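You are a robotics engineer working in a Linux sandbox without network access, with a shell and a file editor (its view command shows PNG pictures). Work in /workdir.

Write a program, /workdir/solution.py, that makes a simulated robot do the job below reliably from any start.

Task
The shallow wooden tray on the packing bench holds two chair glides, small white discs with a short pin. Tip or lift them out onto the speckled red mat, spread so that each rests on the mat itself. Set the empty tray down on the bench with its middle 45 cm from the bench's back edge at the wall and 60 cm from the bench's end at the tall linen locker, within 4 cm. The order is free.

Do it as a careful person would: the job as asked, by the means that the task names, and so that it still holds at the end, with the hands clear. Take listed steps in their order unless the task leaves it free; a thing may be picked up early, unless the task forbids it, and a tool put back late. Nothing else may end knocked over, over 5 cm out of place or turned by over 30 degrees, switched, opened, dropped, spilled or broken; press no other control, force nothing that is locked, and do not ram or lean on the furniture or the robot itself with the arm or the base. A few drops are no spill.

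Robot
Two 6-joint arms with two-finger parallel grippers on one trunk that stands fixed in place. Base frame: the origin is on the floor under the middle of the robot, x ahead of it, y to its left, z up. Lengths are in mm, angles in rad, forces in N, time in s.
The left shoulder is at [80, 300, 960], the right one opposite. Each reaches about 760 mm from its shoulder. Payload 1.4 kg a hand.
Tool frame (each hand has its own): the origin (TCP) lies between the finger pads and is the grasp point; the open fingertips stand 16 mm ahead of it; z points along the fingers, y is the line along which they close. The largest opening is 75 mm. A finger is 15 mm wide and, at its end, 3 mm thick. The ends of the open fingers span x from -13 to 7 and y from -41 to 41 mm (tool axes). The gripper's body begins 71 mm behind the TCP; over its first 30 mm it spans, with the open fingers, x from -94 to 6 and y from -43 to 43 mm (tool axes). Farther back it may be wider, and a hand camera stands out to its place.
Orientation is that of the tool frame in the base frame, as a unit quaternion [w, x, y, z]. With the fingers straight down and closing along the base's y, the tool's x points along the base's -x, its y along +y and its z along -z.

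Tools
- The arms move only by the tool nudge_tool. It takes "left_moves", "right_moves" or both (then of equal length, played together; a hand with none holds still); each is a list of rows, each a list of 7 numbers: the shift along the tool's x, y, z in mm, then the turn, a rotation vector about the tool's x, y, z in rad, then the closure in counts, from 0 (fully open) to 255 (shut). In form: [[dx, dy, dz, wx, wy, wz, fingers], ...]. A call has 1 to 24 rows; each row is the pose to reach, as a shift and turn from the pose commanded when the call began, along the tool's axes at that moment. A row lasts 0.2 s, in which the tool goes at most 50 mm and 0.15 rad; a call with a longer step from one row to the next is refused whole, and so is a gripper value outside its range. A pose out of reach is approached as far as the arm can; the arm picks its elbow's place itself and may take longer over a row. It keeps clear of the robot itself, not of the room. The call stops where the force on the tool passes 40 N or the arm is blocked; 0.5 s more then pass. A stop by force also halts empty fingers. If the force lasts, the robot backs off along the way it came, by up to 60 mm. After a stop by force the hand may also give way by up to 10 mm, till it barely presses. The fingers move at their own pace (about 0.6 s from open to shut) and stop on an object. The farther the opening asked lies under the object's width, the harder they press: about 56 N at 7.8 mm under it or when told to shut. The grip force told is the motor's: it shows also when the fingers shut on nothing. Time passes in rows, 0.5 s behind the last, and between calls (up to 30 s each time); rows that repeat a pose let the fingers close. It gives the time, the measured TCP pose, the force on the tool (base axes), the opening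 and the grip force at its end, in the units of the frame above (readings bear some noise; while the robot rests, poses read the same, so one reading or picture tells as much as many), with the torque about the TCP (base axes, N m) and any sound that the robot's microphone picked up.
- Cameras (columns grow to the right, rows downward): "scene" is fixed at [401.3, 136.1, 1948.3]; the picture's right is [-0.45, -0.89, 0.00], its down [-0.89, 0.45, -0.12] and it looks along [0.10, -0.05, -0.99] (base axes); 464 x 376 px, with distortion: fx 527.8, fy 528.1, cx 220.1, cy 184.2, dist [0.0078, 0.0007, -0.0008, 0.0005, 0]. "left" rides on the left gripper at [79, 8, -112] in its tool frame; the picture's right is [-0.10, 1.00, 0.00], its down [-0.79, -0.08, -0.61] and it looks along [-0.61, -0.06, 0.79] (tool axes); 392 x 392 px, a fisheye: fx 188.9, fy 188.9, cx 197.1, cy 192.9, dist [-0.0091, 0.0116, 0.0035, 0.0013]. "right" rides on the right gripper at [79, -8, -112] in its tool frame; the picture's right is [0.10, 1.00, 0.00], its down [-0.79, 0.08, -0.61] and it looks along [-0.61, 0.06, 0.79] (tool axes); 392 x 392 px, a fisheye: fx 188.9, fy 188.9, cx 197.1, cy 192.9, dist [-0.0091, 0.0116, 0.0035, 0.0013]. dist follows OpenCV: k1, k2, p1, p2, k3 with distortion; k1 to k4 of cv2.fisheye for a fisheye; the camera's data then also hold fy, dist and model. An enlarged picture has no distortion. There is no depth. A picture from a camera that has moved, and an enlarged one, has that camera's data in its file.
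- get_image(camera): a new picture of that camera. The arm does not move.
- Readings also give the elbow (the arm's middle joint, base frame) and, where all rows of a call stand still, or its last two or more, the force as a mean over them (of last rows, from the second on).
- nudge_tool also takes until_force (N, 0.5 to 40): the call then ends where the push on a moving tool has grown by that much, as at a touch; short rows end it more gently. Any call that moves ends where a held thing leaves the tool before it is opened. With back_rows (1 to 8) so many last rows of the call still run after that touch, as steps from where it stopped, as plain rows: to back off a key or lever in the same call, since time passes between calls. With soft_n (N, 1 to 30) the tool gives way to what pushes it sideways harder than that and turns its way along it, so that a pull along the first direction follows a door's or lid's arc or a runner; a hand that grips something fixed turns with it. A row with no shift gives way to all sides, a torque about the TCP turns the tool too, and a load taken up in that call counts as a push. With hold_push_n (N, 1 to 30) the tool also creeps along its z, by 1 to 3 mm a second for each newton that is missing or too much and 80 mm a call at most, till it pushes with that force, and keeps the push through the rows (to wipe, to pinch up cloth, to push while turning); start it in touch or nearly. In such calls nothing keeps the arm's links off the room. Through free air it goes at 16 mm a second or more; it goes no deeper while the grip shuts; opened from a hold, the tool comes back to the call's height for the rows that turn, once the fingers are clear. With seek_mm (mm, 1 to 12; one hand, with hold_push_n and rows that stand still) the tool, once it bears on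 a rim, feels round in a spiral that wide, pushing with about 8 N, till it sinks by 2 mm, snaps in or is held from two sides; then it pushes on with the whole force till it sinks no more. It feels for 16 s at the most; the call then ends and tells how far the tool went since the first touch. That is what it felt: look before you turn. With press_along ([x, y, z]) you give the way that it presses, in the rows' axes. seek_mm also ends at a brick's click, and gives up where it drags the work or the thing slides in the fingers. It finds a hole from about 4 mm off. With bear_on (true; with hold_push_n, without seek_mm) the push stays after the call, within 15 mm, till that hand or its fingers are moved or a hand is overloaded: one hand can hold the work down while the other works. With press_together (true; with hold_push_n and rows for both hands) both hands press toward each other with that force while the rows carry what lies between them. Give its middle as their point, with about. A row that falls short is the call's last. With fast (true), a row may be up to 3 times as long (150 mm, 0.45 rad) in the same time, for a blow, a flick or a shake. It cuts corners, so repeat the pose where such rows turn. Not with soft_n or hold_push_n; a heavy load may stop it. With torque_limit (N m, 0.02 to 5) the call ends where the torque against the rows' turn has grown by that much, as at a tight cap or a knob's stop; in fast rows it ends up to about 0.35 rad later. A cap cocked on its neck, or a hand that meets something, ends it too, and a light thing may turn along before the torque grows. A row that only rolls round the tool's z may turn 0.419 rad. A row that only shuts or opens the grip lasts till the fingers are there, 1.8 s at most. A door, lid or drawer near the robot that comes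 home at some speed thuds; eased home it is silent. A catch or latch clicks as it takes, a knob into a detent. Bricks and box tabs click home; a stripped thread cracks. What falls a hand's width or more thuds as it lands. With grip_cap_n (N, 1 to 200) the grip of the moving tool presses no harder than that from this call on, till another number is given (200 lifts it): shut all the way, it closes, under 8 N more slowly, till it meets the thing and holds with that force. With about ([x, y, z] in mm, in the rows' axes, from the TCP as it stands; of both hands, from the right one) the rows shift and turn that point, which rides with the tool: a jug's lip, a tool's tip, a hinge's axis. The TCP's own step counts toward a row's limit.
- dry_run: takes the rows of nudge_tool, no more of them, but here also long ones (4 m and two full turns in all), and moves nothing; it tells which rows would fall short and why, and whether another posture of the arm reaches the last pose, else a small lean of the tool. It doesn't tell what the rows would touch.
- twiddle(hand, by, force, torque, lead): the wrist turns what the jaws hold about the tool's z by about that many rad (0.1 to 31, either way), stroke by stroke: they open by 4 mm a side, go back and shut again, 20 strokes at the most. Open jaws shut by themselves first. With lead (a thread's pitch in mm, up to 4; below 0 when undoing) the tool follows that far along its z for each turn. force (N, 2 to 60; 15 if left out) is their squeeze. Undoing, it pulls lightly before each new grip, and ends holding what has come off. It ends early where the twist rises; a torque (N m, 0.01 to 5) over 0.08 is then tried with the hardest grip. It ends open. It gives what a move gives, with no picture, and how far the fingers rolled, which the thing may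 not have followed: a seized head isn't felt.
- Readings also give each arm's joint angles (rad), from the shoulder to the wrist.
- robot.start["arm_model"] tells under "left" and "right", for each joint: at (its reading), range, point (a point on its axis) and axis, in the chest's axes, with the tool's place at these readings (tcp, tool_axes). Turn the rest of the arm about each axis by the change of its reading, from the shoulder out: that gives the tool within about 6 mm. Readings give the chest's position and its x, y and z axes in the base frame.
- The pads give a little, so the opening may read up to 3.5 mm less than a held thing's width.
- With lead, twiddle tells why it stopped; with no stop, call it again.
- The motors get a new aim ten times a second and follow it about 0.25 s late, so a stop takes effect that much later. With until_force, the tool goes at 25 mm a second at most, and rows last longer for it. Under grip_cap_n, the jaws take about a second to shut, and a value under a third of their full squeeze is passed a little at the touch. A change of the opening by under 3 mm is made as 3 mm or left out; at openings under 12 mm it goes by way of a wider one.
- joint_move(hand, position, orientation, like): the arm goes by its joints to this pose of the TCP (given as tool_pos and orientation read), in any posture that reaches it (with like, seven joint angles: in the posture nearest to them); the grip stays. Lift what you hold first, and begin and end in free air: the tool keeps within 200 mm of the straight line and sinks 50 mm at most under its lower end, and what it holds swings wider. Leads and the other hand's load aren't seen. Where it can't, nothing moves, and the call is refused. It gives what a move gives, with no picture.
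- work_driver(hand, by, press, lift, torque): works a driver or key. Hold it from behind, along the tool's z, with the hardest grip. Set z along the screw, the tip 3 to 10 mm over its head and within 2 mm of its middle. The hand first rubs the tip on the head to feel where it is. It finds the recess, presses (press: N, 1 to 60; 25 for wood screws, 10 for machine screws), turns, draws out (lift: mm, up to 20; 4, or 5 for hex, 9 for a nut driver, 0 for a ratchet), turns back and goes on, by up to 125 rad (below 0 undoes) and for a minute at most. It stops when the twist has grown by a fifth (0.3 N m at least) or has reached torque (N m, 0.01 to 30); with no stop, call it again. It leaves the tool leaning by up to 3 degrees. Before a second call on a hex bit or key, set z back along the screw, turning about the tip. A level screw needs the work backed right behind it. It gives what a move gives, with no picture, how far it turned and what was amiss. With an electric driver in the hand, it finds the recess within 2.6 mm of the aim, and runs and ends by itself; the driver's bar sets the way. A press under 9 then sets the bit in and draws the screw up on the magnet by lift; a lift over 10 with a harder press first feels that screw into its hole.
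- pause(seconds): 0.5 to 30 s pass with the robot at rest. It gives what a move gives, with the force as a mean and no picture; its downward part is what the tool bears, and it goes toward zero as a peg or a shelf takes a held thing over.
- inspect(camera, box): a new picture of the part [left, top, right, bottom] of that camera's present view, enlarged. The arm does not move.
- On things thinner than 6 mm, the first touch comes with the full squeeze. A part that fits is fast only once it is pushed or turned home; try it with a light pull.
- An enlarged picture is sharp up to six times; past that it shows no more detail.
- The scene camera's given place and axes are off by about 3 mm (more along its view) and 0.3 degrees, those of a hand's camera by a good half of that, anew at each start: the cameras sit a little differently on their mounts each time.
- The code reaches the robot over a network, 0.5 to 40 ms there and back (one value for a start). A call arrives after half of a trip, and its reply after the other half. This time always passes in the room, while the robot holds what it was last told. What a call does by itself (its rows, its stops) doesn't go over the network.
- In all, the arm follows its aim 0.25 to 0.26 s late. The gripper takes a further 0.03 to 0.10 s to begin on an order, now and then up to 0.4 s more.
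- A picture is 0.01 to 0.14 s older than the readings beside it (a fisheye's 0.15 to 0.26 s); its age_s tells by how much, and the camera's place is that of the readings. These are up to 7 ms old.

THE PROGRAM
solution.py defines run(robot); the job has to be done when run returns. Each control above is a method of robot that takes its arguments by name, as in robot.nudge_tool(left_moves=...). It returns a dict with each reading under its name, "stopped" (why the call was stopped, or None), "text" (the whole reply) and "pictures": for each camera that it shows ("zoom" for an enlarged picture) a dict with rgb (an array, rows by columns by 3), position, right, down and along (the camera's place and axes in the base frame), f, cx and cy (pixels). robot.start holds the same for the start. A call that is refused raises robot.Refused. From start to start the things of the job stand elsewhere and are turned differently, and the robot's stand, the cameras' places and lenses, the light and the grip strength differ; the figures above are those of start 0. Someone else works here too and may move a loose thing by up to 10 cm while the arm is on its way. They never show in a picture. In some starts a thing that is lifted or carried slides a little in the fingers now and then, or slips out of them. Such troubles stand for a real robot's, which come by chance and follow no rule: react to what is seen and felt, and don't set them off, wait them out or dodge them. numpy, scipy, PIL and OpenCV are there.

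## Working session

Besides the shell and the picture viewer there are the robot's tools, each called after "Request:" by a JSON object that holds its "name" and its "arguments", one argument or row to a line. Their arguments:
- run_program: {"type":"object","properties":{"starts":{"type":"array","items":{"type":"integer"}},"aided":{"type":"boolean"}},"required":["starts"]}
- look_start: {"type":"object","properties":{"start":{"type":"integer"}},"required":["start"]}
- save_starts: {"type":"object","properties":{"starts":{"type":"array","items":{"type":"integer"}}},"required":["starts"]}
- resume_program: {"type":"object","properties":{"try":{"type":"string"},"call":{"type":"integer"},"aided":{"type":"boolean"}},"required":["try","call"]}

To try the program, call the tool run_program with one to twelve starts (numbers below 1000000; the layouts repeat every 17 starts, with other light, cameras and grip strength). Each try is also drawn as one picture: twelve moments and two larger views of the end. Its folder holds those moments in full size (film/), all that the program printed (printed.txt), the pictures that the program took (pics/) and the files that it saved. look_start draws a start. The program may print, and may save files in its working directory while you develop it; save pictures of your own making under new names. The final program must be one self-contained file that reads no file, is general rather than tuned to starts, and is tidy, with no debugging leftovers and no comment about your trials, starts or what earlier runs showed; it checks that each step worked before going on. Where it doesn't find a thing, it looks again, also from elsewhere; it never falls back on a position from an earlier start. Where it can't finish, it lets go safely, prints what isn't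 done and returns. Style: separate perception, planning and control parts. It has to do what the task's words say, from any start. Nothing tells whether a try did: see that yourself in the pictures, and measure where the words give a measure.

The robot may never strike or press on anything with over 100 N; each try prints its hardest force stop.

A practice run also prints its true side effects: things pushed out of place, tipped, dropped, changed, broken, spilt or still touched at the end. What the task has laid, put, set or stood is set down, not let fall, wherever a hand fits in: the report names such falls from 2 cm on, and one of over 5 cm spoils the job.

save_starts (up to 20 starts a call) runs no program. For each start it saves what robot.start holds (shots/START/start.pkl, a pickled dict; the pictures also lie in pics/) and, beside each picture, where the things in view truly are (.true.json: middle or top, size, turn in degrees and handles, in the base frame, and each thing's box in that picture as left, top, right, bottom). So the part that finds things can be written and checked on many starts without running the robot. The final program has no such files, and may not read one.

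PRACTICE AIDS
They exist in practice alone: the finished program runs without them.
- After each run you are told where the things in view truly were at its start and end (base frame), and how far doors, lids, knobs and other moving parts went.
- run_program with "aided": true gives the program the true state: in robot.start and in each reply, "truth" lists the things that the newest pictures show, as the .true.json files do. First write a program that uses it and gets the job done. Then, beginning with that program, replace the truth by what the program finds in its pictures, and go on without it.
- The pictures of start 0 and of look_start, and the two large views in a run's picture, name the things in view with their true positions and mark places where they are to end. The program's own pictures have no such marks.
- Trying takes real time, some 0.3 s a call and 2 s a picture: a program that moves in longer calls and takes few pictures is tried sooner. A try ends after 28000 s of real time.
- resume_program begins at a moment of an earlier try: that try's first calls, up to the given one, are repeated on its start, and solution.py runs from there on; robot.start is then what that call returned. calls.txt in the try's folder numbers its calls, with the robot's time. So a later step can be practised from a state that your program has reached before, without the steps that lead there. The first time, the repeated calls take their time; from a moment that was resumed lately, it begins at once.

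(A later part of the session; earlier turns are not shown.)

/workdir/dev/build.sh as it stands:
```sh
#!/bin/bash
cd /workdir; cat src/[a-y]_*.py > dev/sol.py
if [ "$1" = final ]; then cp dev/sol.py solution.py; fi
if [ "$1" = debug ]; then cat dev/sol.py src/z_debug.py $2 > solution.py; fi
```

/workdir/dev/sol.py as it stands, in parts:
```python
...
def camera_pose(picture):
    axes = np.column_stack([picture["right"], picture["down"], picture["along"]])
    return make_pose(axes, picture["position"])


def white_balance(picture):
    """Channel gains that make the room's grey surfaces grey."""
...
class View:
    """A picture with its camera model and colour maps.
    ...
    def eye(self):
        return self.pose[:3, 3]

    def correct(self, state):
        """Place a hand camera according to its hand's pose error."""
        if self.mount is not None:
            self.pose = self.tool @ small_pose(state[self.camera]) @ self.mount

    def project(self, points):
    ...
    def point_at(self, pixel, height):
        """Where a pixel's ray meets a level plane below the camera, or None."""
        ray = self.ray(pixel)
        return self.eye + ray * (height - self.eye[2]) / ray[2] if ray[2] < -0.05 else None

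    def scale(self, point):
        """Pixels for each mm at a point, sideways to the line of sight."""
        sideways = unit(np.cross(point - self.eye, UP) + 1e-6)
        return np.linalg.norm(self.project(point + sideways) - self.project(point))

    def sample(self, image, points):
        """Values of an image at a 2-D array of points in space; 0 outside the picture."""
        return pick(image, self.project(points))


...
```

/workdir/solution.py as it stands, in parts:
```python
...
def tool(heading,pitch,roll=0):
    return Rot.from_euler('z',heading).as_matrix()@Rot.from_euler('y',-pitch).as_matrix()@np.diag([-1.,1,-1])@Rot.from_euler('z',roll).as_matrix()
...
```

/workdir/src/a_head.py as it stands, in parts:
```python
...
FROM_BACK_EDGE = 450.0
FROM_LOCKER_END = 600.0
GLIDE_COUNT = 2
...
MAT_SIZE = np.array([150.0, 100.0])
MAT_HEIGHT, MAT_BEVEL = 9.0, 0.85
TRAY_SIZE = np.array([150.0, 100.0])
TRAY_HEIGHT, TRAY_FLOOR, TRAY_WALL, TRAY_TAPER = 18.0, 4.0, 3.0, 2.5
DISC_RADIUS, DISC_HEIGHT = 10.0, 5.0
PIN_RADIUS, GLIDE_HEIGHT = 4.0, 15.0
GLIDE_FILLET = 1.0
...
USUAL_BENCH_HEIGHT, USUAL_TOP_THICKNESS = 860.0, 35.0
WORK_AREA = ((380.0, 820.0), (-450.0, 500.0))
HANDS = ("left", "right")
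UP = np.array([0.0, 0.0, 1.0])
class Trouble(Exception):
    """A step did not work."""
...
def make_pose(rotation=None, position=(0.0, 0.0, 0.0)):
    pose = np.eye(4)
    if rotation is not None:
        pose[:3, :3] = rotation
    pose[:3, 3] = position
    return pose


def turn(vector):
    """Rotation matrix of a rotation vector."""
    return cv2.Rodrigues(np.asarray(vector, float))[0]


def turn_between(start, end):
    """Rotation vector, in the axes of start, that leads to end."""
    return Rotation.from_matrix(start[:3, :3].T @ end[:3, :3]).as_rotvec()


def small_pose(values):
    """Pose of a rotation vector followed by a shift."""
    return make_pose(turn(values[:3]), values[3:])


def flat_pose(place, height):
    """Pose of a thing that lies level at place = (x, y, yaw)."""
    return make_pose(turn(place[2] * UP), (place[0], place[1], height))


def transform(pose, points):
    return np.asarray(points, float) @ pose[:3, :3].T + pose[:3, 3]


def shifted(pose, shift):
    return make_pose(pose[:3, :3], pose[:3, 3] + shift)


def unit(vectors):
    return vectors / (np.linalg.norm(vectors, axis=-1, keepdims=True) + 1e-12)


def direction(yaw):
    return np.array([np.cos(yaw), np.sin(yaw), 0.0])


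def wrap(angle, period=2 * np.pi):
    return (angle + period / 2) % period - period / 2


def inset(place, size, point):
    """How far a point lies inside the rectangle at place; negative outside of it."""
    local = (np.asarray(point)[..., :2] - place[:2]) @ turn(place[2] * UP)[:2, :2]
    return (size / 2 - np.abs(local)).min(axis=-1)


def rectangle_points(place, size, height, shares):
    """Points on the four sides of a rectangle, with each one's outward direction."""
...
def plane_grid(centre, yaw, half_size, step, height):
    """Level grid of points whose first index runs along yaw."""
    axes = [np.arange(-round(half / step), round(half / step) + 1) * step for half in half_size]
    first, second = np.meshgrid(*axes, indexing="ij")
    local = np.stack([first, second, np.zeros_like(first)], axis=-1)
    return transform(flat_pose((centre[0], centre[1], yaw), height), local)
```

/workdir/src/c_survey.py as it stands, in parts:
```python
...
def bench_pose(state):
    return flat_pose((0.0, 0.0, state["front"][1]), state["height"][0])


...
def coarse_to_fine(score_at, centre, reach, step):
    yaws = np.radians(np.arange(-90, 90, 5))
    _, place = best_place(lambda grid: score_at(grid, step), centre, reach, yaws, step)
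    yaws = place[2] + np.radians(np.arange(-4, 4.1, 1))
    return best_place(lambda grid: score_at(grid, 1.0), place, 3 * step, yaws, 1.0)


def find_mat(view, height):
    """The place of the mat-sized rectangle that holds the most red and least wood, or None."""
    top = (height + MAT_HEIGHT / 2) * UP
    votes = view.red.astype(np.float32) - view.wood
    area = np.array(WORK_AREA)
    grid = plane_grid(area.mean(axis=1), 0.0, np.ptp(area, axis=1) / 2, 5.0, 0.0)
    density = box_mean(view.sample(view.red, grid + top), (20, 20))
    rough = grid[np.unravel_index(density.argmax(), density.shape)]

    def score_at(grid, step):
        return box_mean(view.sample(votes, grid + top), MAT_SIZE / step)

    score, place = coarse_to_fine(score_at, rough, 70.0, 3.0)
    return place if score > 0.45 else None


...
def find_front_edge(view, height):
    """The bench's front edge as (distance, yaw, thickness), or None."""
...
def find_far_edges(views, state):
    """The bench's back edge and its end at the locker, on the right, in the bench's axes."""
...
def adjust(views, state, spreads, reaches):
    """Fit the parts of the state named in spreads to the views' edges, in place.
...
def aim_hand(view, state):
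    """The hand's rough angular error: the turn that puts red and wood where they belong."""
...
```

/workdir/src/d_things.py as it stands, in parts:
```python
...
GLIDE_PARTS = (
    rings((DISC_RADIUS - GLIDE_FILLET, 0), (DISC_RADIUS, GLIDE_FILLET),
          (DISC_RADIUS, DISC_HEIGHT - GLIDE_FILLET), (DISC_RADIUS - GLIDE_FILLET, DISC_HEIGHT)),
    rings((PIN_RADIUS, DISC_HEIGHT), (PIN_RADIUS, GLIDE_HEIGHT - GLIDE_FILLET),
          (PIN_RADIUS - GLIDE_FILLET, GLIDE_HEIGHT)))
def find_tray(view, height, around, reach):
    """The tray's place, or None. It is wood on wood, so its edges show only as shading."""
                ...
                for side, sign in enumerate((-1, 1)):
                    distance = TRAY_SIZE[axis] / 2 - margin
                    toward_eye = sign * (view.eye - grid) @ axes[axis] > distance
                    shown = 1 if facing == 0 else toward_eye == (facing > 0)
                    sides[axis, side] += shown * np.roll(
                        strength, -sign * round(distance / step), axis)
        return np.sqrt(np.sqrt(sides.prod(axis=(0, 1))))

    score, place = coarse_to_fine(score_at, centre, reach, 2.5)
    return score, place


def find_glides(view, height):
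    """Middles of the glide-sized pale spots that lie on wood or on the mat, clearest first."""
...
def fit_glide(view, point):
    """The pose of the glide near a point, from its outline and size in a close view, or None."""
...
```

```bash
cd /workdir && python3 - <<'E'
s=open('src/d_things.py').read()
s=s.replace("""    score, place = coarse_to_fine(score_at, centre, reach, 2.5)
    return score, place
""","""    score, place = coarse_to_fine(score_at, centre, reach, 2.5)
    return place if score > 0.04 else None
""")
s+='''

class Layout:
    """What one view shows of the tray, the mat and the glides."""

    def __init__(self, view, state, tray):
        self.view, self.tray, self.mat = view, tray, state["mat"]
        self.height, self.front = state["height"][0], state["front"]
        self.glides = []
        for point in find_glides(view, self.height):
            foot = self.support(point)
            middle = view.point_at(view.project(point), foot + DISC_HEIGHT)
            self.glides.append(np.append(middle[:2], foot))

    def in_tray(self, point):
        return self.tray is not None and inset(self.tray, TRAY_SIZE, point) > 0

    def on_mat(self, point, margin=0.0):
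        return inset(self.mat, MAT_SIZE, point) > margin

    def support(self, point):
        """The height of what lies under a point."""
        return self.height + (TRAY_FLOOR if self.in_tray(point) else MAT_HEIGHT * self.on_mat(point))

    def behind_front(self, points):
        return points @ direction(self.front[1]) - self.front[0]

    def room(self, points):
        """How far points on the bench are from its edge and from all that is not wood."""
        step, area = 2.0, np.array(WORK_AREA)
        grid = plane_grid(area.mean(axis=1), 0.0, np.ptp(area, axis=1) / 2, step, self.height)
        free = (self.view.sample(self.view.wood, grid) > 0.5) & (self.behind_front(grid) > 0)
        free = ~ndimage.binary_opening(~free, iterations=2)
        index = np.moveaxis(points[..., :2] - grid[0, 0, :2], -1, 0) / step
        return step * ndimage.map_coordinates(ndimage.distance_transform_edt(free), index, order=1)


# ---------------------------------------------------------------------------------------------
# Perception: the cameras
# ---------------------------------------------------------------------------------------------

HAND_SPREAD = [0.05] * 3 + [8.0] * 3
HAND_DRIFT = [0.02] * 3 + [5.0] * 3
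MAT_SPREAD = [10.0, 10.0, 0.1]


def tool_pose(reply, hand):
    w, x, y, z = reply[hand + "_orientation"]
    return make_pose(Rotation.from_quat([x, y, z, w]).as_matrix(), reply[hand + "_tool_pos"])


class Eyes:
    """Takes the pictures and keeps the state up to date."""

    def __init__(self, robot):
        self.robot = robot
        pictures = robot.start["pictures"]
        self.gains = {camera: white_balance(picture) for camera, picture in pictures.items()}
        self.mounts = {hand: np.linalg.inv(tool_pose(robot.start, hand)) @ camera_pose(pictures[hand])
                       for hand in HANDS}
        self.state = {"height": np.array([USUAL_BENCH_HEIGHT]),
                      **{hand: np.zeros(6) for hand in HANDS}}

    @property
    def height(self):
        return self.state["height"][0]

    def _view(self, camera, picture):
        view = View(camera, picture, self.gains[camera], self.mounts.get(camera))
        view.correct(self.state)
        return view

    def picture(self, camera):
        return self._view(camera, self.robot.get_image(camera=camera)["pictures"][camera])

    def enlarge(self, view, point, radius):
        """An enlarged view of what lies within radius of a point."""
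        half = radius * view.scale(point)
        size = np.array(view.light.shape[::-1])
        pixel = np.clip(view.project(point), half, size - half)
        box = [round(value) for value in (*(pixel - half), *(pixel + half))]
        return self._view(view.camera, self.robot.inspect(camera=view.camera, box=box)["pictures"]["zoom"])

    def anchor(self, view):
        """Take the bench's front edge and the mat from a view. Tells whether both were seen."""
        front, mat = find_front_edge(view, self.height), find_mat(view, self.height)
        if front is None or mat is None:
            return False
        self.state.update(front=front, mat=mat)
        adjust([view], self.state, {"front": [20.0, 0.05, 1.0], "mat": MAT_SPREAD}, (4, 2))
        return True

    def calibrate(self, view):
        """Find a hand's pose error from its first view of the bench."""
        self.state[view.camera] = aim_hand(view, self.state)
        adjust([view], self.state, {view.camera: HAND_SPREAD}, (8, 4, 2))
        view.correct(self.state)

    def measure_bench(self, views):
        """Fit the bench's edges to all views together. Tells whether all were seen."""
        edges = find_far_edges([view for view in views if view.camera in HANDS], self.state)
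        if edges is None:
            return False
        self.state.update(edges)
        spreads = {"front": [10.0, 0.03, 4.0], "back": [30.0], "end": [30.0], "mat": MAT_SPREAD,
                   **{hand: HAND_SPREAD for hand in HANDS}}
        adjust(views, self.state, spreads, (5, 3, 2))
        return True

    def look(self, camera, tray_near=None, tray_reach=40.0):
        """A new layout. The mat and the hand's pose error are found anew for it."""
        view = self.picture(camera)
        mat = find_mat(view, self.height)
        if mat is not None:
            self.state["mat"] = mat
        spreads = {"mat": MAT_SPREAD, **({camera: HAND_DRIFT} if camera in HANDS else {})}
        adjust([view], self.state, spreads, (6, 3, 2))
        view.correct(self.state)
        tray = None if tray_near is None else find_tray(view, self.height, tray_near, tray_reach)
        return Layout(view, self.state, tray)

    def inspect_glide(self, view, foot):
        """The pose of the glide that stands near foot, or None if there is none."""
        middle = foot + DISC_HEIGHT * UP
        pose = fit_glide(self.enlarge(view, middle, 32.0), middle)
        near = 12.0 + 0.05 * np.linalg.norm(middle - view.eye)
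        return pose if pose is not None and np.linalg.norm(disc_middle(pose) - middle) < near else None


def disc_middle(glide):
    return transform(glide, DISC_HEIGHT / 2 * UP)
'''
open('src/d_things.py','w').write(s)
s=open('src/c_survey.py').read()
s=s.replace("top = (height + MAT_HEIGHT / 2) * UP","top = (height + MAT_HEIGHT) * UP")
open('src/c_survey.py','w').write(s)
E
cat > src/e_plan.py <<'E'


# ---------------------------------------------------------------------------------------------
# Planning
# ---------------------------------------------------------------------------------------------

PADS = make_pose(position=(2.5, 0.0, 12.5))    # where the pads grip, in the tool's frame
PADS_OVER_TIPS = 5.0                           # height of that point over the fingers' ends
PITCHES = np.radians([40, 44, 47, 50])         # leaning farther, the hand's camera hangs too low
STRAIGHTEST_ELBOW = 0.42
REACH_TO_SPARE = 8.0
GLIDE_LIFT, TRAY_LIFT = 30.0, 16.0
MAT_MARGIN, GLIDE_SPACING = 20.0, 36.0


def hand_pose(position, heading, pitch):
    """Fingers that close sideways and lean from straight down toward heading by pitch."""
    return make_pose(turn(heading * UP) @ turn([0.0, -pitch, 0.0]) @ np.diag([-1.0, 1.0, -1.0]),
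                     position)


class Kinematics:
    """An arm's geometry, and the error between its tool's pose as read and as it truly is."""

    def __init__(self, start, hand, state):
        model, chest = start["arm_model"][hand], np.array(start["chest position"])
        self.hand, self.state = hand, state
        self.moving = np.linalg.norm(model["axis"], axis=1) > 0
        self.axes = unit(np.array(model["axis"])[self.moving])
        self.points = np.array(model["point"])[self.moving] + chest
        self.rest = np.array(model["at"])[self.moving]
        self.low, self.high = np.array(model["range"])[self.moving].T
        self.low[2] = STRAIGHTEST_ELBOW
        self.tool = make_pose(np.array(model["tool_axes"]).T, np.array(model["tcp"]) + chest)

    def forward(self, joints):
        """The tool's pose, and how each joint shifts and turns it."""
        chain, axes, points = np.eye(4), [], []
        for axis, point, angle in zip(self.axes, self.points, joints - self.rest):
            axes.append(chain[:3, :3] @ axis)
            points.append(transform(chain, point))
            rotation = turn(axis * angle)
            chain = chain @ make_pose(rotation, point - rotation @ point)
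        pose = chain @ self.tool
        return pose, np.hstack([np.cross(axes, pose[:3, 3] - points), 200 * np.array(axes)]).T

    def solve(self, target, joints):
        """The joint angles near the given ones that bring the tool to a pose, or None."""
        for _ in range(20):
            pose, jacobian = self.forward(joints)
            error = np.append(target[:3, 3] - pose[:3, 3],
                              200 * pose[:3, :3] @ turn_between(pose, target))
            if np.linalg.norm(error) < 0.1:
                return joints
            change = np.linalg.solve(jacobian.T @ jacobian + np.eye(6), jacobian.T @ error)
            joints = np.clip(joints + change / max(1.0, np.abs(change).max() / 0.4),
                             self.low, self.high)
        return None

    def pads_at(self, tool):
        return tool @ small_pose(self.state[self.hand]) @ PADS

    def tool_for(self, pads):
        return pads @ np.linalg.inv(self.pads_at(np.eye(4)))

    def distance(self, points):
        return np.linalg.norm((points - self.points[0])[..., :2], axis=-1)

    def bearing(self, point):
        x, y, _ = point - self.points[0]
        return np.arctan2(y, x)

    def facing(self, point, pitch):
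        """The pose of the pads at a point, with the hand in line with the arm."""
        return hand_pose(point, self.bearing(point), pitch)

    def reaches(self, pads, lift):
        """Whether the pads get to a pose and to lift above it, with some reach to spare."""
        spare = REACH_TO_SPARE * direction(self.bearing(pads[:3, 3]))
        return self.solve(self.tool_for(shifted(pads, spare + lift * UP)), self.rest) is not None

    def reaches_glide(self, foot, pitch):
        return self.reaches(self.facing(foot + PIN_MIDDLE * UP, pitch), GLIDE_LIFT)


@dataclass
class GlideMove:
    hand: str
    pitch: float
    source: np.ndarray
    target: np.ndarray
    to_mat: bool


@dataclass
class TrayMove:
    hand: str
    grip: np.ndarray       # pose of the pads in the tray's frame
    stops: list            # places of the tray, from where it stands to its goal


def mat_spots(layout, others):
    """Places for a glide on the mat, away from its edge and from other glides, best first."""
    spots = plane_grid(layout.mat, layout.mat[2], MAT_SIZE / 2 - MAT_MARGIN, 5.0,
                       layout.height + MAT_HEIGHT).reshape(-1, 3)
    margin = np.minimum(inset(layout.mat, MAT_SIZE, spots), layout.behind_front(spots))
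    spacing = np.full(len(spots), np.inf)
    for other in others:
        spacing = np.minimum(spacing, np.linalg.norm((spots - other)[:, :2], axis=1))
    quality = np.minimum(margin - MAT_MARGIN, spacing - GLIDE_SPACING)
    return spots[quality > -0.1], np.minimum(quality[quality > -0.1], 12.0)


def best_spot(arm, pitch, spots, quality):
    """The best spot in reach; of equally good ones the nearest. None if there is none."""
    distance, too_far = arm.distance(spots), np.inf
    for index in np.argsort(0.05 * distance - quality):
        if distance[index] < too_far:
            if arm.reaches_glide(spots[index], pitch):
                return spots[index]
            too_far = distance[index]
    return None


def handover_spots(layout, arms):
    """Free places on the bench, rated by how near they are to both arms."""
    spots = plane_grid(layout.mat, 0.0, (200, 250), 10.0, layout.height).reshape(-1, 3)
    free = (layout.room(spots) > 30.0) & (inset(layout.tray, TRAY_SIZE, spots) < -30.0)
    return spots[free], -np.max([arm.distance(spots[free]) for arm in arms], axis=0)


def plan_glide(layout, glide, others, arms):
    """How a glide gets to the mat, or first to a place where the other hand takes it over."""
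    arms = sorted(arms, key=lambda arm: arm.distance(glide))
    for to_mat in (True, False):
        spots, quality = mat_spots(layout, others) if to_mat else handover_spots(layout, arms)
        for pitch in PITCHES:
            for arm in arms:
                spot = best_spot(arm, pitch, spots, quality)
                if spot is not None and arm.reaches_glide(glide, pitch):
                    return GlideMove(arm.hand, pitch, glide, spot, to_mat)
    raise Trouble("a glide lies out of reach")


def tray_goal(state):
    """Where the job wants the tray's middle."""
    return transform(bench_pose(state), (state["back"][0] - FROM_BACK_EDGE,
                                         state["end"][0] + FROM_LOCKER_END, 0.0))


def room_around_tray(layout, places):
    """For each place, the least free room around a tray that stands there."""
    outlines = [rectangle_points(place, TRAY_SIZE, layout.height, np.linspace(-1, 1, 15))[0]
                for place in places]
    return layout.room(np.array(outlines)).min(axis=1)


def tray_stops(layout, goal):
    """The tray's way to the roomiest place close to the goal: first across the bench, then along
    it, with its long side along the front edge."""
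    yaw = layout.tray[2] + wrap(layout.front[1] + np.pi / 2 - layout.tray[2], np.pi)
    places = plane_grid(goal, 0.0, (15, 15), 3.0, yaw).reshape(-1, 3)
    offsets = np.linalg.norm((places - goal)[:, :2], axis=1)
    score = np.minimum(room_around_tray(layout, places), 30.0) - 0.3 * offsets
    end = places[np.where(offsets <= 15.0, score, -np.inf).argmax()]
    along = direction(layout.front[1] + np.pi / 2)
    return [layout.tray, end + along * (along @ (layout.tray - end)), end]


def plan_tray(layout, goal, arms):
    """Pinch one of the tray's short walls, as near to its middle as an arm can."""
    stops = tray_stops(layout, goal)
    forward = np.sign(wrap(layout.front[1] - stops[-1][2]))
    for off_middle in (0.0, 15.0, 30.0):
        for pitch in (np.radians(35), *PITCHES):
            for arm in arms:
                side = forward * np.sign(-arm.points[0][1])
                point = (side * (TRAY_SIZE[0] - TRAY_WALL) / 2, -forward * off_middle,
                         TRAY_FLOOR + PADS_OVER_TIPS)
                grip = hand_pose(point, forward * np.pi / 2, pitch)
                if all(arm.reaches(flat_pose(stop, layout.height) @ grip, 30.0) for stop in stops):
                    return TrayMove(arm.hand, grip, stops)
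    raise Trouble("the tray stands out of reach")
E
cat > src/f_control.py <<'E'


# ---------------------------------------------------------------------------------------------
# Control
# ---------------------------------------------------------------------------------------------

WIDEST_OPENING = 75.0
GRIP_FORCE = 25.0
MOST_ROWS = 24
USUAL_LEAD = np.array([0.003, 0.015, 0.006, 0.006, 0.006, 0.006])
SAFE_HEIGHT = 110.0                            # over the bench; above it the arm moves by joints


def between(start, end, share):
    return make_pose(start[:3, :3] @ turn(share * turn_between(start, end)),
                     start[:3, 3] + share * (end[:3, 3] - start[:3, 3]))


class Arm:
    """Moves one hand by the true pose of its pads.

    Friction makes each joint stop short of its command. So the command leads in the sense in
    which the joint travels, by an amount that is learnt from the moves so far.
    """

    def __init__(self, robot, hand, state):
        self.robot, self.hand, self.state = robot, hand, state
        self.kinematics = Kinematics(robot.start, hand, state)
        self.side = np.sign(self.kinematics.points[0][1])
        self.leads = np.array([-USUAL_LEAD, USUAL_LEAD])
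        self.rising = np.zeros(6, bool)
        self.opening = WIDEST_OPENING
        self.parked = False
        self._read(robot.start)
        self.command = self.reading

    def _read(self, reply):
        self.reading = tool_pose(reply, self.hand)
        self.joints = np.array(reply[self.hand + "_joint angles"])[self.kinematics.moving]
        self.width = reply[self.hand + "_width"]

    @property
    def pads(self):
        return self.kinematics.pads_at(self.reading)

    @property
    def lead(self):
        return np.where(self.rising, self.leads[1], self.leads[0])

    def _send(self, commands, **options):
        closure = round(255 * (1 - self.opening / WIDEST_OPENING))
        for first in range(0, len(commands), MOST_ROWS):
            batch = commands[first:first + MOST_ROWS]
            rows = [[*transform(np.linalg.inv(self.command), pose[:3, 3]).tolist(),
                     *turn_between(self.command, pose).tolist(), closure] for pose in batch]
            reply = self.robot.nudge_tool(**{self.hand + "_moves": rows}, **options)
            self._read(reply)
            self.command = self.reading if reply["stopped"] else batch[-1]
            if reply["stopped"]:
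                raise Trouble(f"the {self.hand} arm was stopped: {reply['stopped']}")

    def move(self, pads, step=20.0, learn=True):
        """Bring the pads to a pose along a straight line, slowing down toward its end."""
        start, kinematics = self.pads, self.kinematics
        length = max(np.linalg.norm((pads - start)[:3, 3]),
                     200 * np.linalg.norm(turn_between(start, pads)))
        shares = np.sin(np.linspace(0, np.pi / 2, 2 + int(1.6 * length / step))[1:])
        path = [kinematics.solve(self.reading, self.joints)]
        path[0] = self.joints if path[0] is None else path[0]
        for share in shares:
            path.append(kinematics.solve(kinematics.tool_for(between(start, pads, share)), path[-1]))
            if path[-1] is None:
                raise Trouble(f"the {self.hand} arm does not reach that far")
        mark, commands, driven = path[0], [], np.zeros(6, bool)
        for joints in path[1:]:
            travels = np.abs(joints - mark) > 0.002
            self.rising = np.where(travels, joints > mark, self.rising)
            mark, driven = np.where(travels, joints, mark), driven | travels
            if not commands:
                commands.append(kinematics.forward(path[0] + self.lead)[0])
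            commands.append(kinematics.forward(joints + self.lead)[0])
        self.parked = False
        self._send(commands + commands[-1:])
        if learn:
            shortfall = np.clip(path[-1] - self.joints, -0.01, 0.01)
            self.leads[self.rising.astype(int), np.arange(6)] += 0.6 * shortfall * driven

    def touch_down(self, pads):
        """Lower the pads to a pose, and on till the hand rests on something.

        The arm is soft, so it bears on it with only a few newtons. Gives how far above the pose
        it has come to rest.
        """
        for beyond in (5.0, 9.0, 13.0, 17.0):
            self.move(shifted(pads, -beyond * UP), step=7.0, learn=False)
            above = (self.pads - pads)[2, 3]
            if above + beyond > 5.0:
                break
        return above

    def set_opening(self, opening):
        self.opening = opening
        self._send([self.command], grip_cap_n=GRIP_FORCE)
        self._send([self.command])

    def rise(self):
        """Draw the hand up and back to where nothing on the bench is near."""
        for height, back in ((45.0, 5.0), (SAFE_HEIGHT, 50.0)):
            pads = self.pads
            lift = self.state["height"][0] + height - pads[2, 3]
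            if lift > 10.0:
                inward = -direction(self.kinematics.bearing(pads[:3, 3]))
                self.move(shifted(pads, lift * UP + back * inward))

    def swing_to(self, tool):
        """Go by the joints, through free air, to a pose of the tool as read."""
        self.rise()
        x, y, z, w = Rotation.from_matrix(tool[:3, :3]).as_quat().tolist()
        before = self.joints
        reply = self.robot.joint_move(hand=self.hand, position=tool[:3, 3].tolist(),
                                      orientation=[w, x, y, z])
        self._read(self.robot.pause(seconds=0.5))
        self.command, self.rising = self.reading if reply["stopped"] else tool, self.joints > before
        self.parked = False
        if reply["stopped"]:
            raise Trouble(f"the {self.hand} arm was stopped: {reply['stopped']}")

    def park(self):
        if not self.parked:
            self.swing_to(hand_pose((290.0, 330.0 * self.side, 1040.0), 0.0, 0.2))
            self.parked = True
E
cat > src/g_job.py <<'E'


# ---------------------------------------------------------------------------------------------
# The job
# ---------------------------------------------------------------------------------------------

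# Poses from which a hand overlooks the bench: hand, position, heading, pitch.
VIEWPOINTS = (("left", (470.0, 120.0, 1130.0), -0.25, 0.6),
              ("right", (470.0, -150.0, 1130.0), 0.3, 0.6),
              ("left", (520.0, 200.0, 1150.0), -0.1, 0.5),
              ("right", (520.0, -60.0, 1150.0), 0.3, 0.5))
MOST_STEPS = 16
GOAL_TOLERANCE = 27.0
PIN_OPENING, DISC_OPENING, WALL_OPENING = 17.0, 36.0, 30.0


class Job:
    def __init__(self, robot):
        self.robot = robot
        self.eyes = Eyes(robot)
        self.arms = {hand: Arm(robot, hand, self.eyes.state) for hand in HANDS}
        self.kinematics = [arm.kinematics for arm in self.arms.values()]
        self.usual_errors = {}
        self.undone = ["the bench has not been measured"]

    def use(self, hand):
        """The arm of that name, with the other one out of its way."""
        for arm in self.arms.values():
            if arm.hand != hand:
                arm.park()
        return self.arms[hand]

    def overlook(self, viewpoint):
        hand, *pose = viewpoint
        self.use(hand).swing_to(hand_pose(*pose))
        return hand

    def survey(self):
        """Measure the bench and both hands' pose errors."""
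        eyes = self.eyes
        for arm in self.arms.values():
            arm.park()
        scene = eyes.picture("scene")
        views = [scene] if eyes.anchor(scene) else []
        for viewpoints in (VIEWPOINTS[1::-1], VIEWPOINTS[:1:-1]):
            for viewpoint in viewpoints:
                view = eyes.picture(self.overlook(viewpoint))
                if views or eyes.anchor(view):
                    eyes.calibrate(view)
                    views.append(view)
            if views and eyes.measure_bench(views):
                self.usual_errors = {hand: eyes.state[hand] for hand in HANDS}
                return
        raise Trouble("the mat or the bench's edges are not to be seen")

    def observe(self):
        """Look, from elsewhere if need be, till the tray and both glides are seen."""
        best = None
        for viewpoint in VIEWPOINTS:
            hand = self.overlook(viewpoint)
            self.eyes.state[hand] = self.usual_errors[hand]
            layout = self.eyes.look(hand, tray_near=(self.eyes.state["front"][0] + 90, 150.0),
                                    tray_reach=260.0)
            if layout.tray is None:
                continue
            sure = [glide for glide in layout.glides if layout.in_tray(glide) or layout.on_mat(glide)]
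            for glide in layout.glides:
                if (len(sure) < GLIDE_COUNT and not any(glide is other for other in sure)
                        and self.eyes.inspect_glide(layout.view, glide) is not None):
                    sure.append(glide)
            layout.glides = sure[:GLIDE_COUNT]
            if best is None or len(layout.glides) > len(best.glides):
                best = layout
            if len(best.glides) == GLIDE_COUNT:
                break
        if best is None:
            raise Trouble("the tray is not to be seen")
        return best

    def pick_glide(self, arm, move):
        """Grip an upright glide by its pin, any other by its disc. Gives the height of the pads
        over its lowest point."""
        pitch, foot = move.pitch, move.source
        inward = -direction(arm.kinematics.bearing(foot))
        arm.opening = PIN_OPENING
        arm.move(arm.kinematics.facing(foot + 65.0 * UP + 20.0 * inward, pitch), step=28.0)
        layout = self.eyes.look(arm.hand)
        foot = min(layout.glides, key=lambda glide: np.linalg.norm(glide - move.source), default=None)
        if foot is None or np.linalg.norm(foot - move.source) > 25.0:
            raise Trouble("the glide is no longer where it was")
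        view = layout.view
        for _ in range(5):
            glide = self.eyes.inspect_glide(view, foot)
            if glide is None:
                raise Trouble("the glide is not to be made out")
            upright = glide[2, 2] > 0.9
            foot = np.append(disc_middle(glide)[:2], transform(glide, np.vstack(GLIDE_PARTS))[:, 2].min())
            hang = PIN_MIDDLE if upright else PADS_OVER_TIPS
            grip = arm.kinematics.facing(foot + hang * UP, pitch)
            hover = shifted(grip, 20.0 * UP if upright else 28.0 * UP)
            miss = (arm.pads - hover)[:3, 3]
            if np.linalg.norm(miss[:2]) < 4.0 and abs(miss[2]) < 6.0:
                break
            arm.opening = PIN_OPENING if upright else DISC_OPENING
            arm.move(hover, step=12.0)
            view = self.eyes.picture(arm.hand)
        if arm.touch_down(grip) > 6.0:
            raise Trouble("a finger came down on the glide")
        arm.set_opening(0.0)
        if arm.width < 3.0:
            raise Trouble("the fingers missed the glide")
        return hang

    def move_glide(self, move, layout, others):
        arm = self.use(move.hand)
        hang = self.pick_glide(arm, move)
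        held = arm.width
        carry = (layout.height + TRAY_FLOOR + GLIDE_LIFT + hang) * UP
        arm.move(shifted(arm.pads, carry - arm.pads[2, 3] * UP), step=10.0)
        spot = move.target
        for _ in range(4):
            arm.move(arm.kinematics.facing(spot * (1, 1, 0) + carry, move.pitch))
            if arm.width < 3.0:
                raise Trouble("the glide slipped out")
            if not move.to_mat:
                break
            layout = self.eyes.look(arm.hand)
            others = [glide for glide in layout.glides if layout.on_mat(glide)]
            spots, quality = mat_spots(layout, others)
            spot = best_spot(arm.kinematics, move.pitch, spots,
                             quality - 0.3 * np.linalg.norm(spots - spot, axis=1))
            if spot is None:
                raise Trouble("no free spot on the mat is in reach")
            if np.linalg.norm((spot - arm.pads[:3, 3])[:2]) < 15.0:
                break
        arm.touch_down(arm.kinematics.facing(spot + hang * UP, move.pitch))
        arm.set_opening(held + 12.0)
        arm.rise()

    def move_tray(self, move, layout):
        arm, tray = self.use(move.hand), layout.tray
        arm.opening = WALL_OPENING
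        for height, back in ((70.0, 25.0), (30.0, 0.0)):
            grip = flat_pose(tray, layout.height) @ move.grip
            inward = -direction(arm.kinematics.bearing(grip[:3, 3]))
            arm.move(shifted(grip, height * UP + back * inward), step=25.0)
            seen = self.eyes.look(arm.hand, tray_near=tray, tray_reach=120.0).tray
            if seen is None or np.linalg.norm((seen - tray)[:2]) > 25.0:
                raise Trouble("the tray is no longer where it was")
            tray = np.append(seen[:2], tray[2] + wrap(seen[2] - tray[2], np.pi))
        grip = flat_pose(tray, layout.height) @ move.grip
        if arm.touch_down(grip) > 9.0:
            raise Trouble("a finger came down on the tray's rim")
        arm.set_opening(0.0)
        if arm.width < 0.5:
            raise Trouble("the fingers missed the tray's wall")
        hold = np.linalg.inv(flat_pose(tray, layout.height)) @ arm.pads
        for stop in [tray] + move.stops[1:]:
            arm.move(flat_pose(stop, layout.height + TRAY_LIFT) @ hold, step=14.0)
            if arm.width < 0.5:
                raise Trouble("the tray slipped out")
        arm.touch_down(flat_pose(move.stops[-1], layout.height) @ hold)
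        arm.set_opening(WALL_OPENING)
        arm.rise()

    def step(self):
        """Look at the bench and do the next thing. Tells whether there was any."""
        layout = self.observe()
        placed = []
        for glide in layout.glides:
            if layout.on_mat(glide, 0.8 * DISC_RADIUS) and all(
                    np.linalg.norm(glide - other) > 2 * DISC_RADIUS for other in placed):
                placed.append(glide)
        loose = [glide for glide in layout.glides if not any(glide is other for other in placed)]
        goal = tray_goal(self.eyes.state)
        tray_placed = np.linalg.norm((layout.tray - goal)[:2]) < GOAL_TOLERANCE
        self.undone = ([f"{GLIDE_COUNT - len(placed)} of the glides not on the mat"]
                       * (len(placed) < GLIDE_COUNT) + ["the tray is not in its place"] * (not tray_placed))
        if loose:
            glide = min(loose, key=lambda glide: np.linalg.norm((glide - layout.mat)[:2]))
            self.move_glide(plan_glide(layout, glide, placed, self.kinematics), layout, placed)
        elif not tray_placed:
            self.move_tray(plan_tray(layout, goal, self.kinematics), layout)
        return bool(loose) or not tray_placed

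    def let_go(self):
        """Set down whatever a hand still holds, right where it is."""
        for arm in self.arms.values():
            if arm.opening == 0.0:
                if arm.width > 0.5:
                    arm.touch_down(shifted(arm.pads, (self.eyes.height + 15.0 - arm.pads[2, 3]) * UP))
                arm.set_opening(arm.width + 15.0)

    def run(self):
        for _ in range(MOST_STEPS):
            try:
                self.let_go()
                if not self.usual_errors:
                    self.survey()
                if not self.step():
                    break
            except (Trouble, self.robot.Refused) as trouble:
                print("Trying again:", trouble)
        self.let_go()
        for arm in self.arms.values():
            arm.park()
        print("Not done: " + "; ".join(self.undone) if self.undone else "Done.")


def run(robot):
    Job(robot).run()
E
sed -i 's/^PIN_RADIUS, GLIDE_HEIGHT = 4.0, 15.0/PIN_RADIUS, PIN_MIDDLE, GLIDE_HEIGHT = 4.0, 10.0, 15.0/' src/a_head.py
cat > src/z_debug.py <<'E'


# ---- debug layer (never part of the final program) ----
import pickle as _pk, traceback as _tb
np.set_printoptions(precision=1,suppress=True,linewidth=220)
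LOG=[]; NOTES=[]
def note(*a): NOTES.append('%d: '%len(LOG)+' '.join(str(x) for x in a))
class _Spy:
    def __init__(s,robot): s._r=robot; s.start=robot.start; s.Refused=robot.Refused; LOG.append(('start',{},robot.start)); s.last=robot.start
    def __getattr__(s,name):
        def f(**k):
            r=getattr(s._r,name)(**k)
            if 'left_tool_pos' in r: s.last=r
            LOG.append((name,k,dict(r,last={a:b for a,b in s.last.items() if a not in('pictures','truth','arm_model')})))
            if r.get('stopped'): note('STOP',r['text'][:300])
            return r
        return f
def _wrap(cls,name,fn):
    old=getattr(cls,name)
    def new(self,*a,**k):
        r=old(self,*a,**k); fn(self,r,*a,**k); return r
    setattr(cls,name,new)
def _mv(s,r,pads,step=20,learn=True):
    e=(s.pads-pads)[:3,3]; b=s.kinematics.bearing(pads[:3,3]); e=turn(-b*UP)@e
    note('  move',s.hand[0],pads[:3,3],'err(h,s,z)',e,'' if learn else 'T','lead',(s.lead*1000).round().astype(int),'w',s.width,'J3 %.2f'%s.joints[2])
_wrap(Arm,'move',_mv)
_wrap(Arm,'touch_down',lambda s,r,*a:note(' touch above %.1f'%r))
_wrap(Arm,'set_opening',lambda s,r,o:note(' opening',o,'->',s.width,'grip',LOG[-1][2][s.hand+'_grip_force']))
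_wrap(Eyes,'look',lambda s,r,c,**k:note(' look',c,'mat',r.mat*[1,1,57.3],'tray',None if r.tray is None else r.tray*[1,1,57.3],'gl',*r.glides[:3],'E',s.state.get(c,np.zeros(6))*([57.3]*3+[1]*3)))
_wrap(Eyes,'inspect_glide',lambda s,r,v,f:note(' fit',f,'->',None if r is None else (r[:3,3],r[:3,2]*57.3)))
_wrap(Job,'survey',lambda s,r:note('survey goal',tray_goal(s.eyes.state),{k:v for k,v in s.eyes.state.items() if k in('front','back','end')}))
_pg,_pt=plan_glide,plan_tray
def plan_glide(*a):
    m=_pg(*a); note('PLAN',m.hand,round(np.degrees(m.pitch)),m.source,m.target,m.to_mat); return m
def plan_tray(*a):
    m=_pt(*a); note('PLAN tray',m.hand,m.grip[:3,3],round(np.degrees(np.arccos(-m.grip[2,2]))),*m.stops); return m
_print=print
def print(*a): note('PRINT',*a); _print(len(LOG),*a)
_run=run
def run(robot):
    try: _run(_Spy(robot))
    except Exception: _print(_tb.format_exc()[-900:]); note(_tb.format_exc())
    finally:
        _pk.dump(LOG,open('log.pkl','wb')); open('notes.txt','w').write('\n'.join(NOTES)+'\n')
E
dev/build.sh debug; python3 -c "import solution"; wc -l solution.py
```

```text
1278 solution.py
```

Request:
{"name": "run_program", "arguments": {
  "starts": [17],
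  "aided": true
}}

```text
start 17: the program ran to its end; ended at 121 s after 87 calls; force stops 0; side effects: none; picture: runs/009_start17/film.png
truly, at the start (base frame, mm): chair glide middle [578.0, 100.0, 871.0], turned 90.0 degrees; scouring pad middle [542.0, -118.0, 865.0], turned 172.0 degrees; chair glide middle [578.0, 40.0, 871.0], turned 90.0 degrees; capsule dish middle [578.0, 70.0, 869.0], turned 90.0 degrees; packing bench top [570.0, 100.0, 860.0], turned -90.0 degrees; rechargeable battery middle [491.0, -290.0, 871.0], turned -90.0 degrees; rechargeable battery middle [510.0, -290.0, 871.0], turned -90.0 degrees; battery tray middle [518.0, -290.0, 867.0], turned -90.0 degrees; rechargeable battery middle [529.0, -290.0, 871.0], turned -90.0 degrees; rechargeable battery middle [548.0, -290.0, 871.0], turned -90.0 degrees; battery test key middle [613.0, -285.0, 880.0], slid to -0.0 (shut 0.0, open 2.0); battery tester middle [631.0, -250.0, 874.0], turned -90.0 degrees; refill beaker middle [560.0, 550.0, 900.0], turned -90.0 degrees; tablet drawer middle [655.0, 320.0, 727.0], slid to 0.0 (shut 0.0, open 330.0); soap drawer middle [655.0, -140.0, 727.0], slid to -0.0 (shut 0.0, open 330.0); bag sealer middle [722.0, 370.0, 902.0], turned -90.0 degrees
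truly, at the end (base frame, mm): chair glide middle [494.0, -139.0, 876.0], turned 64.0 degrees; scouring pad middle [542.0, -118.0, 864.0], turned 172.0 degrees; chair glide middle [510.0, -101.0, 876.0], turned 75.0 degrees; capsule dish middle [550.0, 219.0, 869.0], turned 90.0 degrees; packing bench top [570.0, 100.0, 860.0], turned -90.0 degrees; rechargeable battery middle [491.0, -290.0, 871.0], turned -90.0 degrees; rechargeable battery middle [510.0, -290.0, 871.0], turned -90.0 degrees; battery tray middle [518.0, -290.0, 867.0], turned -90.0 degrees; rechargeable battery middle [529.0, -290.0, 871.0], turned -90.0 degrees; rechargeable battery middle [548.0, -290.0, 871.0], turned -90.0 degrees; battery test key middle [613.0, -285.0, 880.0], slid to -0.0 (shut 0.0, open 2.0); refill beaker middle [560.0, 550.0, 900.0], turned -90.0 degrees; battery tester middle [631.0, -250.0, 874.0], turned -90.0 degrees
truly, parts that move: battery test key slides from 0 (shut) to 2 (open) mm: -0 at the start, -0 to -0 on the way, -0 at the end; tablet drawer slides from 0 (shut) to 330 (open) mm: 0 at the start, 0 to 0 on the way, 0 at the end; soap drawer slides from 0 (shut) to 330 (open) mm: -0 at the start, -0 to -0 on the way, -0 at the end; charge key slides from 0 (shut) to 2 (open) mm: -0 at the start, -0 to -0 on the way, -0 at the end; seal time dial turns from 0 (shut) to 200 (open) degrees: 0 at the start, 0 to 0 on the way, 0 at the end; sealer arm turns from -32 (shut) to 0 (open) degrees: -32 at the start, -32 to -32 on the way, -32 at the end
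23 Trying again: the glide is no longer where it was
59 Trying again: no free spot on the mat is in reach
88 Done.
```

```bash
cd /workdir && wc -l src/*; cut -c1-230 runs/009_start17/notes.txt
```

```text
  117 src/a_head.py
  117 src/b_view.py
  216 src/c_survey.py
  259 src/d_things.py
  183 src/e_plan.py
  131 src/f_control.py
  211 src/g_job.py
   44 src/z_debug.py
 1278 total
2:   move l [387.2 299.8 905. ] err(h,s,z) [-1.2 -1.  -0.9]  lead [ -3 -15  -9   6  -6  -6] w 75.1 J3 1.57
3:   move l [336.  298.9 970. ] err(h,s,z) [-0.7  0.2  1.4]  lead [ -3 -13  -8   4  -6  -6] w 75.1 J3 1.59
6:   move r [ 389.8 -300.6  905. ] err(h,s,z) [-1.5  0.2  0.1]  lead [ -3 -17  -4   1  -6  -6] w 75.1 J3 1.56
7:   move r [ 338.3 -300.3  970. ] err(h,s,z) [ 0.3 -0.1  1. ]  lead [ -3 -15  -4   2  -6  -6] w 75.1 J3 1.59
18: survey goal [552.1 234.4 860. ] {'front': array([476.7,   0. ,  32.7]), 'back': array([1002.5]), 'end': array([-366.7])}
21:  look left mat [ 546.8 -113.3   -7.5] tray [579.2  77.5 -91. ] gl [580.2 106.8 864. ] [579.9  45.4 864. ] [ 629.5 -247.2  860. ] E [ 1.3 -1.9  3.1 -4.4  2.3 -8.4]
21: PLAN left 40 [579.9  45.4 864. ] [509.1 -93.3 869. ] True
22:   move l [561.9  54.2 929. ] err(h,s,z) [-1.   0.9 -2.4]  lead [ 4 16  0 -2 -3 -5] w 16.7 J3 1.19
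23:  look left mat [ 546.7 -113.9   -8.1] tray None gl [585.2 103.5 860. ] [613.2  22.6 860. ] [ 682.5 -293.5  860. ] E [ 0.8 -2.   3.4 -4.5  4.2 -4. ]
23: PRINT Trying again: the glide is no longer where it was
24:   move l [519.7  77.8 970. ] err(h,s,z) [ 3.3 -0.6  2.2]  lead [  4 -15   6   6  -3  -5] w 16.7 J3 1.35
27:  look left mat [ 546.2 -112.8   -7.6] tray [579.2  78.5 -90. ] gl [580.1 107.8 864. ] [605.8  27.6 864. ] [ 629.7 -246.7  860. ] E [ 1.5 -1.9  3.4 -4.1  1.4 -8.4]
27: PLAN left 40 [605.8  27.6 864. ] [513.5 -93.3 869. ] True
28:   move l [587.9  36.6 929. ] err(h,s,z) [-1.3 -0.8 -1.8]  lead [ 4 15 -8 -5 -3 -7] w 16.7 J3 0.88
29:  look left mat [ 547.8 -115.6   -8. ] tray None gl [585.9 102.5 860. ] [610.8  22.5 860. ] [ 678.7 -302.4  860. ] E [ 0.8 -1.9  3.3 -5.5  2.9 -2.4]
30:  fit [610.8  22.5 860. ] -> (array([606.9,  25.1, 866. ]), array([-0.6,  0.1, 57.3]))
31:   move l [606.9  25.1 895.9] err(h,s,z) [-0.1 -1.2 -0.8]  lead [ 4 13 -6 -7 -4 -5] w 16.7 J3 0.81
33:  fit [606.9  25.1 865.9] -> (array([607.6,  23.8, 865.3]), array([-0.3,  0.2, 57.3]))
34:   move l [607.5  23.8 870.2] err(h,s,z) [ 4.9 -0.6  5.3] T lead [ 4 13  6 -7 -4 -5] w 16.7 J3 0.90
34:  touch above 0.3
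36:  opening 0.0 -> 6.8 grip 22.8
37:   move l [611.9  20.1 904. ] err(h,s,z) [-0.1 -0.3 -1.5]  lead [ 4 10 -3  3 -4 -5] w 6.8 J3 0.78
38:   move l [513.5 -93.3 904. ] err(h,s,z) [-2.2  2.  -3.1]  lead [ 5 13 -9  7  3  4] w 6.8 J3 0.94
39:  look left mat [ 544.1 -115.3   -7.7] tray None gl [ 605.7 -257.1  860. ] E [ 0.6 -1.8  3.5 -3.   0.8 -1.2]
40:   move l [511.5 -95.8 874. ] err(h,s,z) [ 3.6 -1.6  5.1] T lead [ 5 13  6 -7 -4 -5] w 6.8 J3 0.99
40:  touch above 0.1
42:  opening 18.8 -> 19.0 grip 0.6
43:   move l [511.4 -97.  905. ] err(h,s,z) [-0.  -1.5 -2.2]  lead [  5 -19  -4   4  -4  -5] w 19.0 J3 0.94
44:   move l [472.9 -65.  970. ] err(h,s,z) [ 1.7 -1.2  2.3]  lead [  5 -19   9   5  -4  -5] w 19.0 J3 1.11
47:  look left mat [ 546.5 -113.1   -7.6] tray [579.2  78.5 -90. ] gl [581.9 107.2 864. ] [512.6 -93.7 869. ] [ 665.3 -280.3  860. ] E [ 1.4 -1.9  3.2 -4.2  2.6 -8.2]
47: PLAN left 40 [581.9 107.2 864. ] [ 498.6 -131.9  869. ] True
48:   move l [563.1 114.2 929. ] err(h,s,z) [-1.  -0.2 -0.2]  lead [ -4  12  10 -12  -6  -5] w 16.0 J3 1.33
49:  look left mat [ 546.8 -111.7   -7.8] tray None gl [586.8 103.8 860. ] [513.2 -92.8 869. ] [ 683.5 -302.6  860. ] E [ 1.1 -2.   3.5 -4.1  3.6 -5.6]
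50:  fit [586.8 103.8 860. ] -> (array([582.1, 106.9, 865.3]), array([-0.7,  0.2, 57.3]))
51:   move l [582.1 106.9 895.2] err(h,s,z) [-0.9  0.4 -1.8]  lead [ -4  12  -7 -10  -6   1] w 16.0 J3 1.30
53:  fit [582.1 106.9 865.2] -> (array([583.4, 105.5, 864.8]), array([-1.2,  0.4, 57.3]))
54:   move l [583.4 105.5 869.6] err(h,s,z) [ 3.7 -2.2  6.4] T lead [  5  12  10 -10  -6  -5] w 16.0 J3 1.34
54:  touch above 1.4
56:  opening 0.0 -> 6.5 grip 37.5
57:   move l [587.6 101.7 904. ] err(h,s,z) [-0.4 -1.3 -0.4]  lead [  5 -18  -8   5  -6  -5] w 6.5 J3 1.28
58:   move l [ 498.6 -131.9  904. ] err(h,s,z) [-0.6 -1.4  0.3]  lead [ 4 11 -4  0 -3 -3] w 6.5 J3 0.66
59:  look left mat [ 543.9 -113.5   -7.6] tray None gl [508.2 -94.6 869. ] [ 536.6 -179.7  860. ] E [ 0.8 -1.9  3.4 -1.9  2.1 -1.3]
59: PRINT Trying again: no free spot on the mat is in reach
60:   move l [ 496.8 -134.2  870. ] err(h,s,z) [ 2.8 -1.2  9.4] T lead [  4 -18  10 -10  -3  -3] w 6.5 J3 0.81
60:  touch above 4.4
62:  opening 21.5 -> 21.4 grip 0.0
63:   move l [ 493.2 -132.3  905. ] err(h,s,z) [-1.   0.1 -2. ]  lead [  4 -12 -10   6  -3  -3] w 21.4 J3 0.79
64:   move l [457.2 -96.2 970. ] err(h,s,z) [-0.  -0.5 -3.2]  lead [  4 -13   4  12  -3  -3] w 21.4 J3 1.02
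67:  look left mat [ 546.6 -113.9   -7.6] tray [579.2  77.5 -90. ] gl [511.9 -95.5 869. ] [ 498.1 -135.3  869. ] [ 664.1 -272.1  860. ] E [ 1.2 -1.9  3.1 -4.6  2.9 -7.7]
67: PLAN tray left [-73.5  -0.    9. ] 35 [579.2  77.5  -1.6] [549.4  77.4  -1.6] [549.1 228.4  -1.6]
68:   move l [555.2 157.9 939. ] err(h,s,z) [0.2 0.4 1.9]  lead [-5 15  0 -6  4  4] w 30.6 J3 1.25
69:  look left mat [ 546.9 -112.2   -8.5] tray [581.2  78.5 -90. ] gl [ 683.  -307.2  860. ] [ 642.2 -272.3  860. ] E [ 1.9 -1.5  3.1 -3.9  3.5 -5.2]
70:   move l [581.2 152.  899. ] err(h,s,z) [-0.1  0.6 -0.8]  lead [-5 13 -7 -9  6  2] w 30.6 J3 1.18
71:  look left mat [ 549.2 -112.1   -7.6] tray [581.7  78.5 -90. ] gl E [ 1.8 -1.5  3.  -4.   3.8 -4. ]
72:   move l [581.7 152.  864. ] err(h,s,z) [ 4.7 -0.9  6.7] T lead [ 4 13  0 -9  6 -3] w 30.6 J3 1.26
72:  touch above 1.7
74:  opening 0.0 -> 2.4 grip 23.3
75:   move l [588.8 148.8 886.8] err(h,s,z) [-4.3  0.2 -7.4]  lead [  4 -19  -9   6   6  -3] w 2.4 J3 1.23
76:   move l [556.4 147.8 886.8] err(h,s,z) [1.1 0.7 0.9]  lead [  3 -21   4 -11   3   6] w 2.4 J3 1.43
77:   move l [556.1 298.7 886.8] err(h,s,z) [0.1 1.3 0.7]  lead [ -5 -20   3 -10  -7  -2] w 2.4 J3 1.62
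78:   move l [556.1 298.7 865.8] err(h,s,z) [1.6 1.1 3.5] T lead [ -5  13   3 -10  -7   6] w 2.4 J3 1.66
79:   move l [556.1 298.7 861.8] err(h,s,z) [2.9 1.1 6.8] T lead [ -5  13   3 -10  -7   6] w 2.4 J3 1.66
79:  touch above -2.2
81:  opening 30.0 -> 30.6 grip 0.3
82:   move l [557.2 300.  905. ] err(h,s,z) [ 1.1 -0.4  3.7]  lead [ -5 -16 -10   9  -7   6] w 30.6 J3 1.61
83:   move l [508.3 299.7 970. ] err(h,s,z) [ 0.9 -0.2  1.8]  lead [ -5 -16   7   8  -7   6] w 30.6 J3 1.67
86:  look left mat [ 546.8 -113.8   -7.3] tray [556.7 226.5 -90. ] gl [514.3 -96.6 869. ] [ 496.8 -136.   869. ] [ 629.  -233.8  860. ] E [ 1.4 -1.9  3.2 -4.8  2.  -8.5]
88: PRINT Done.
```

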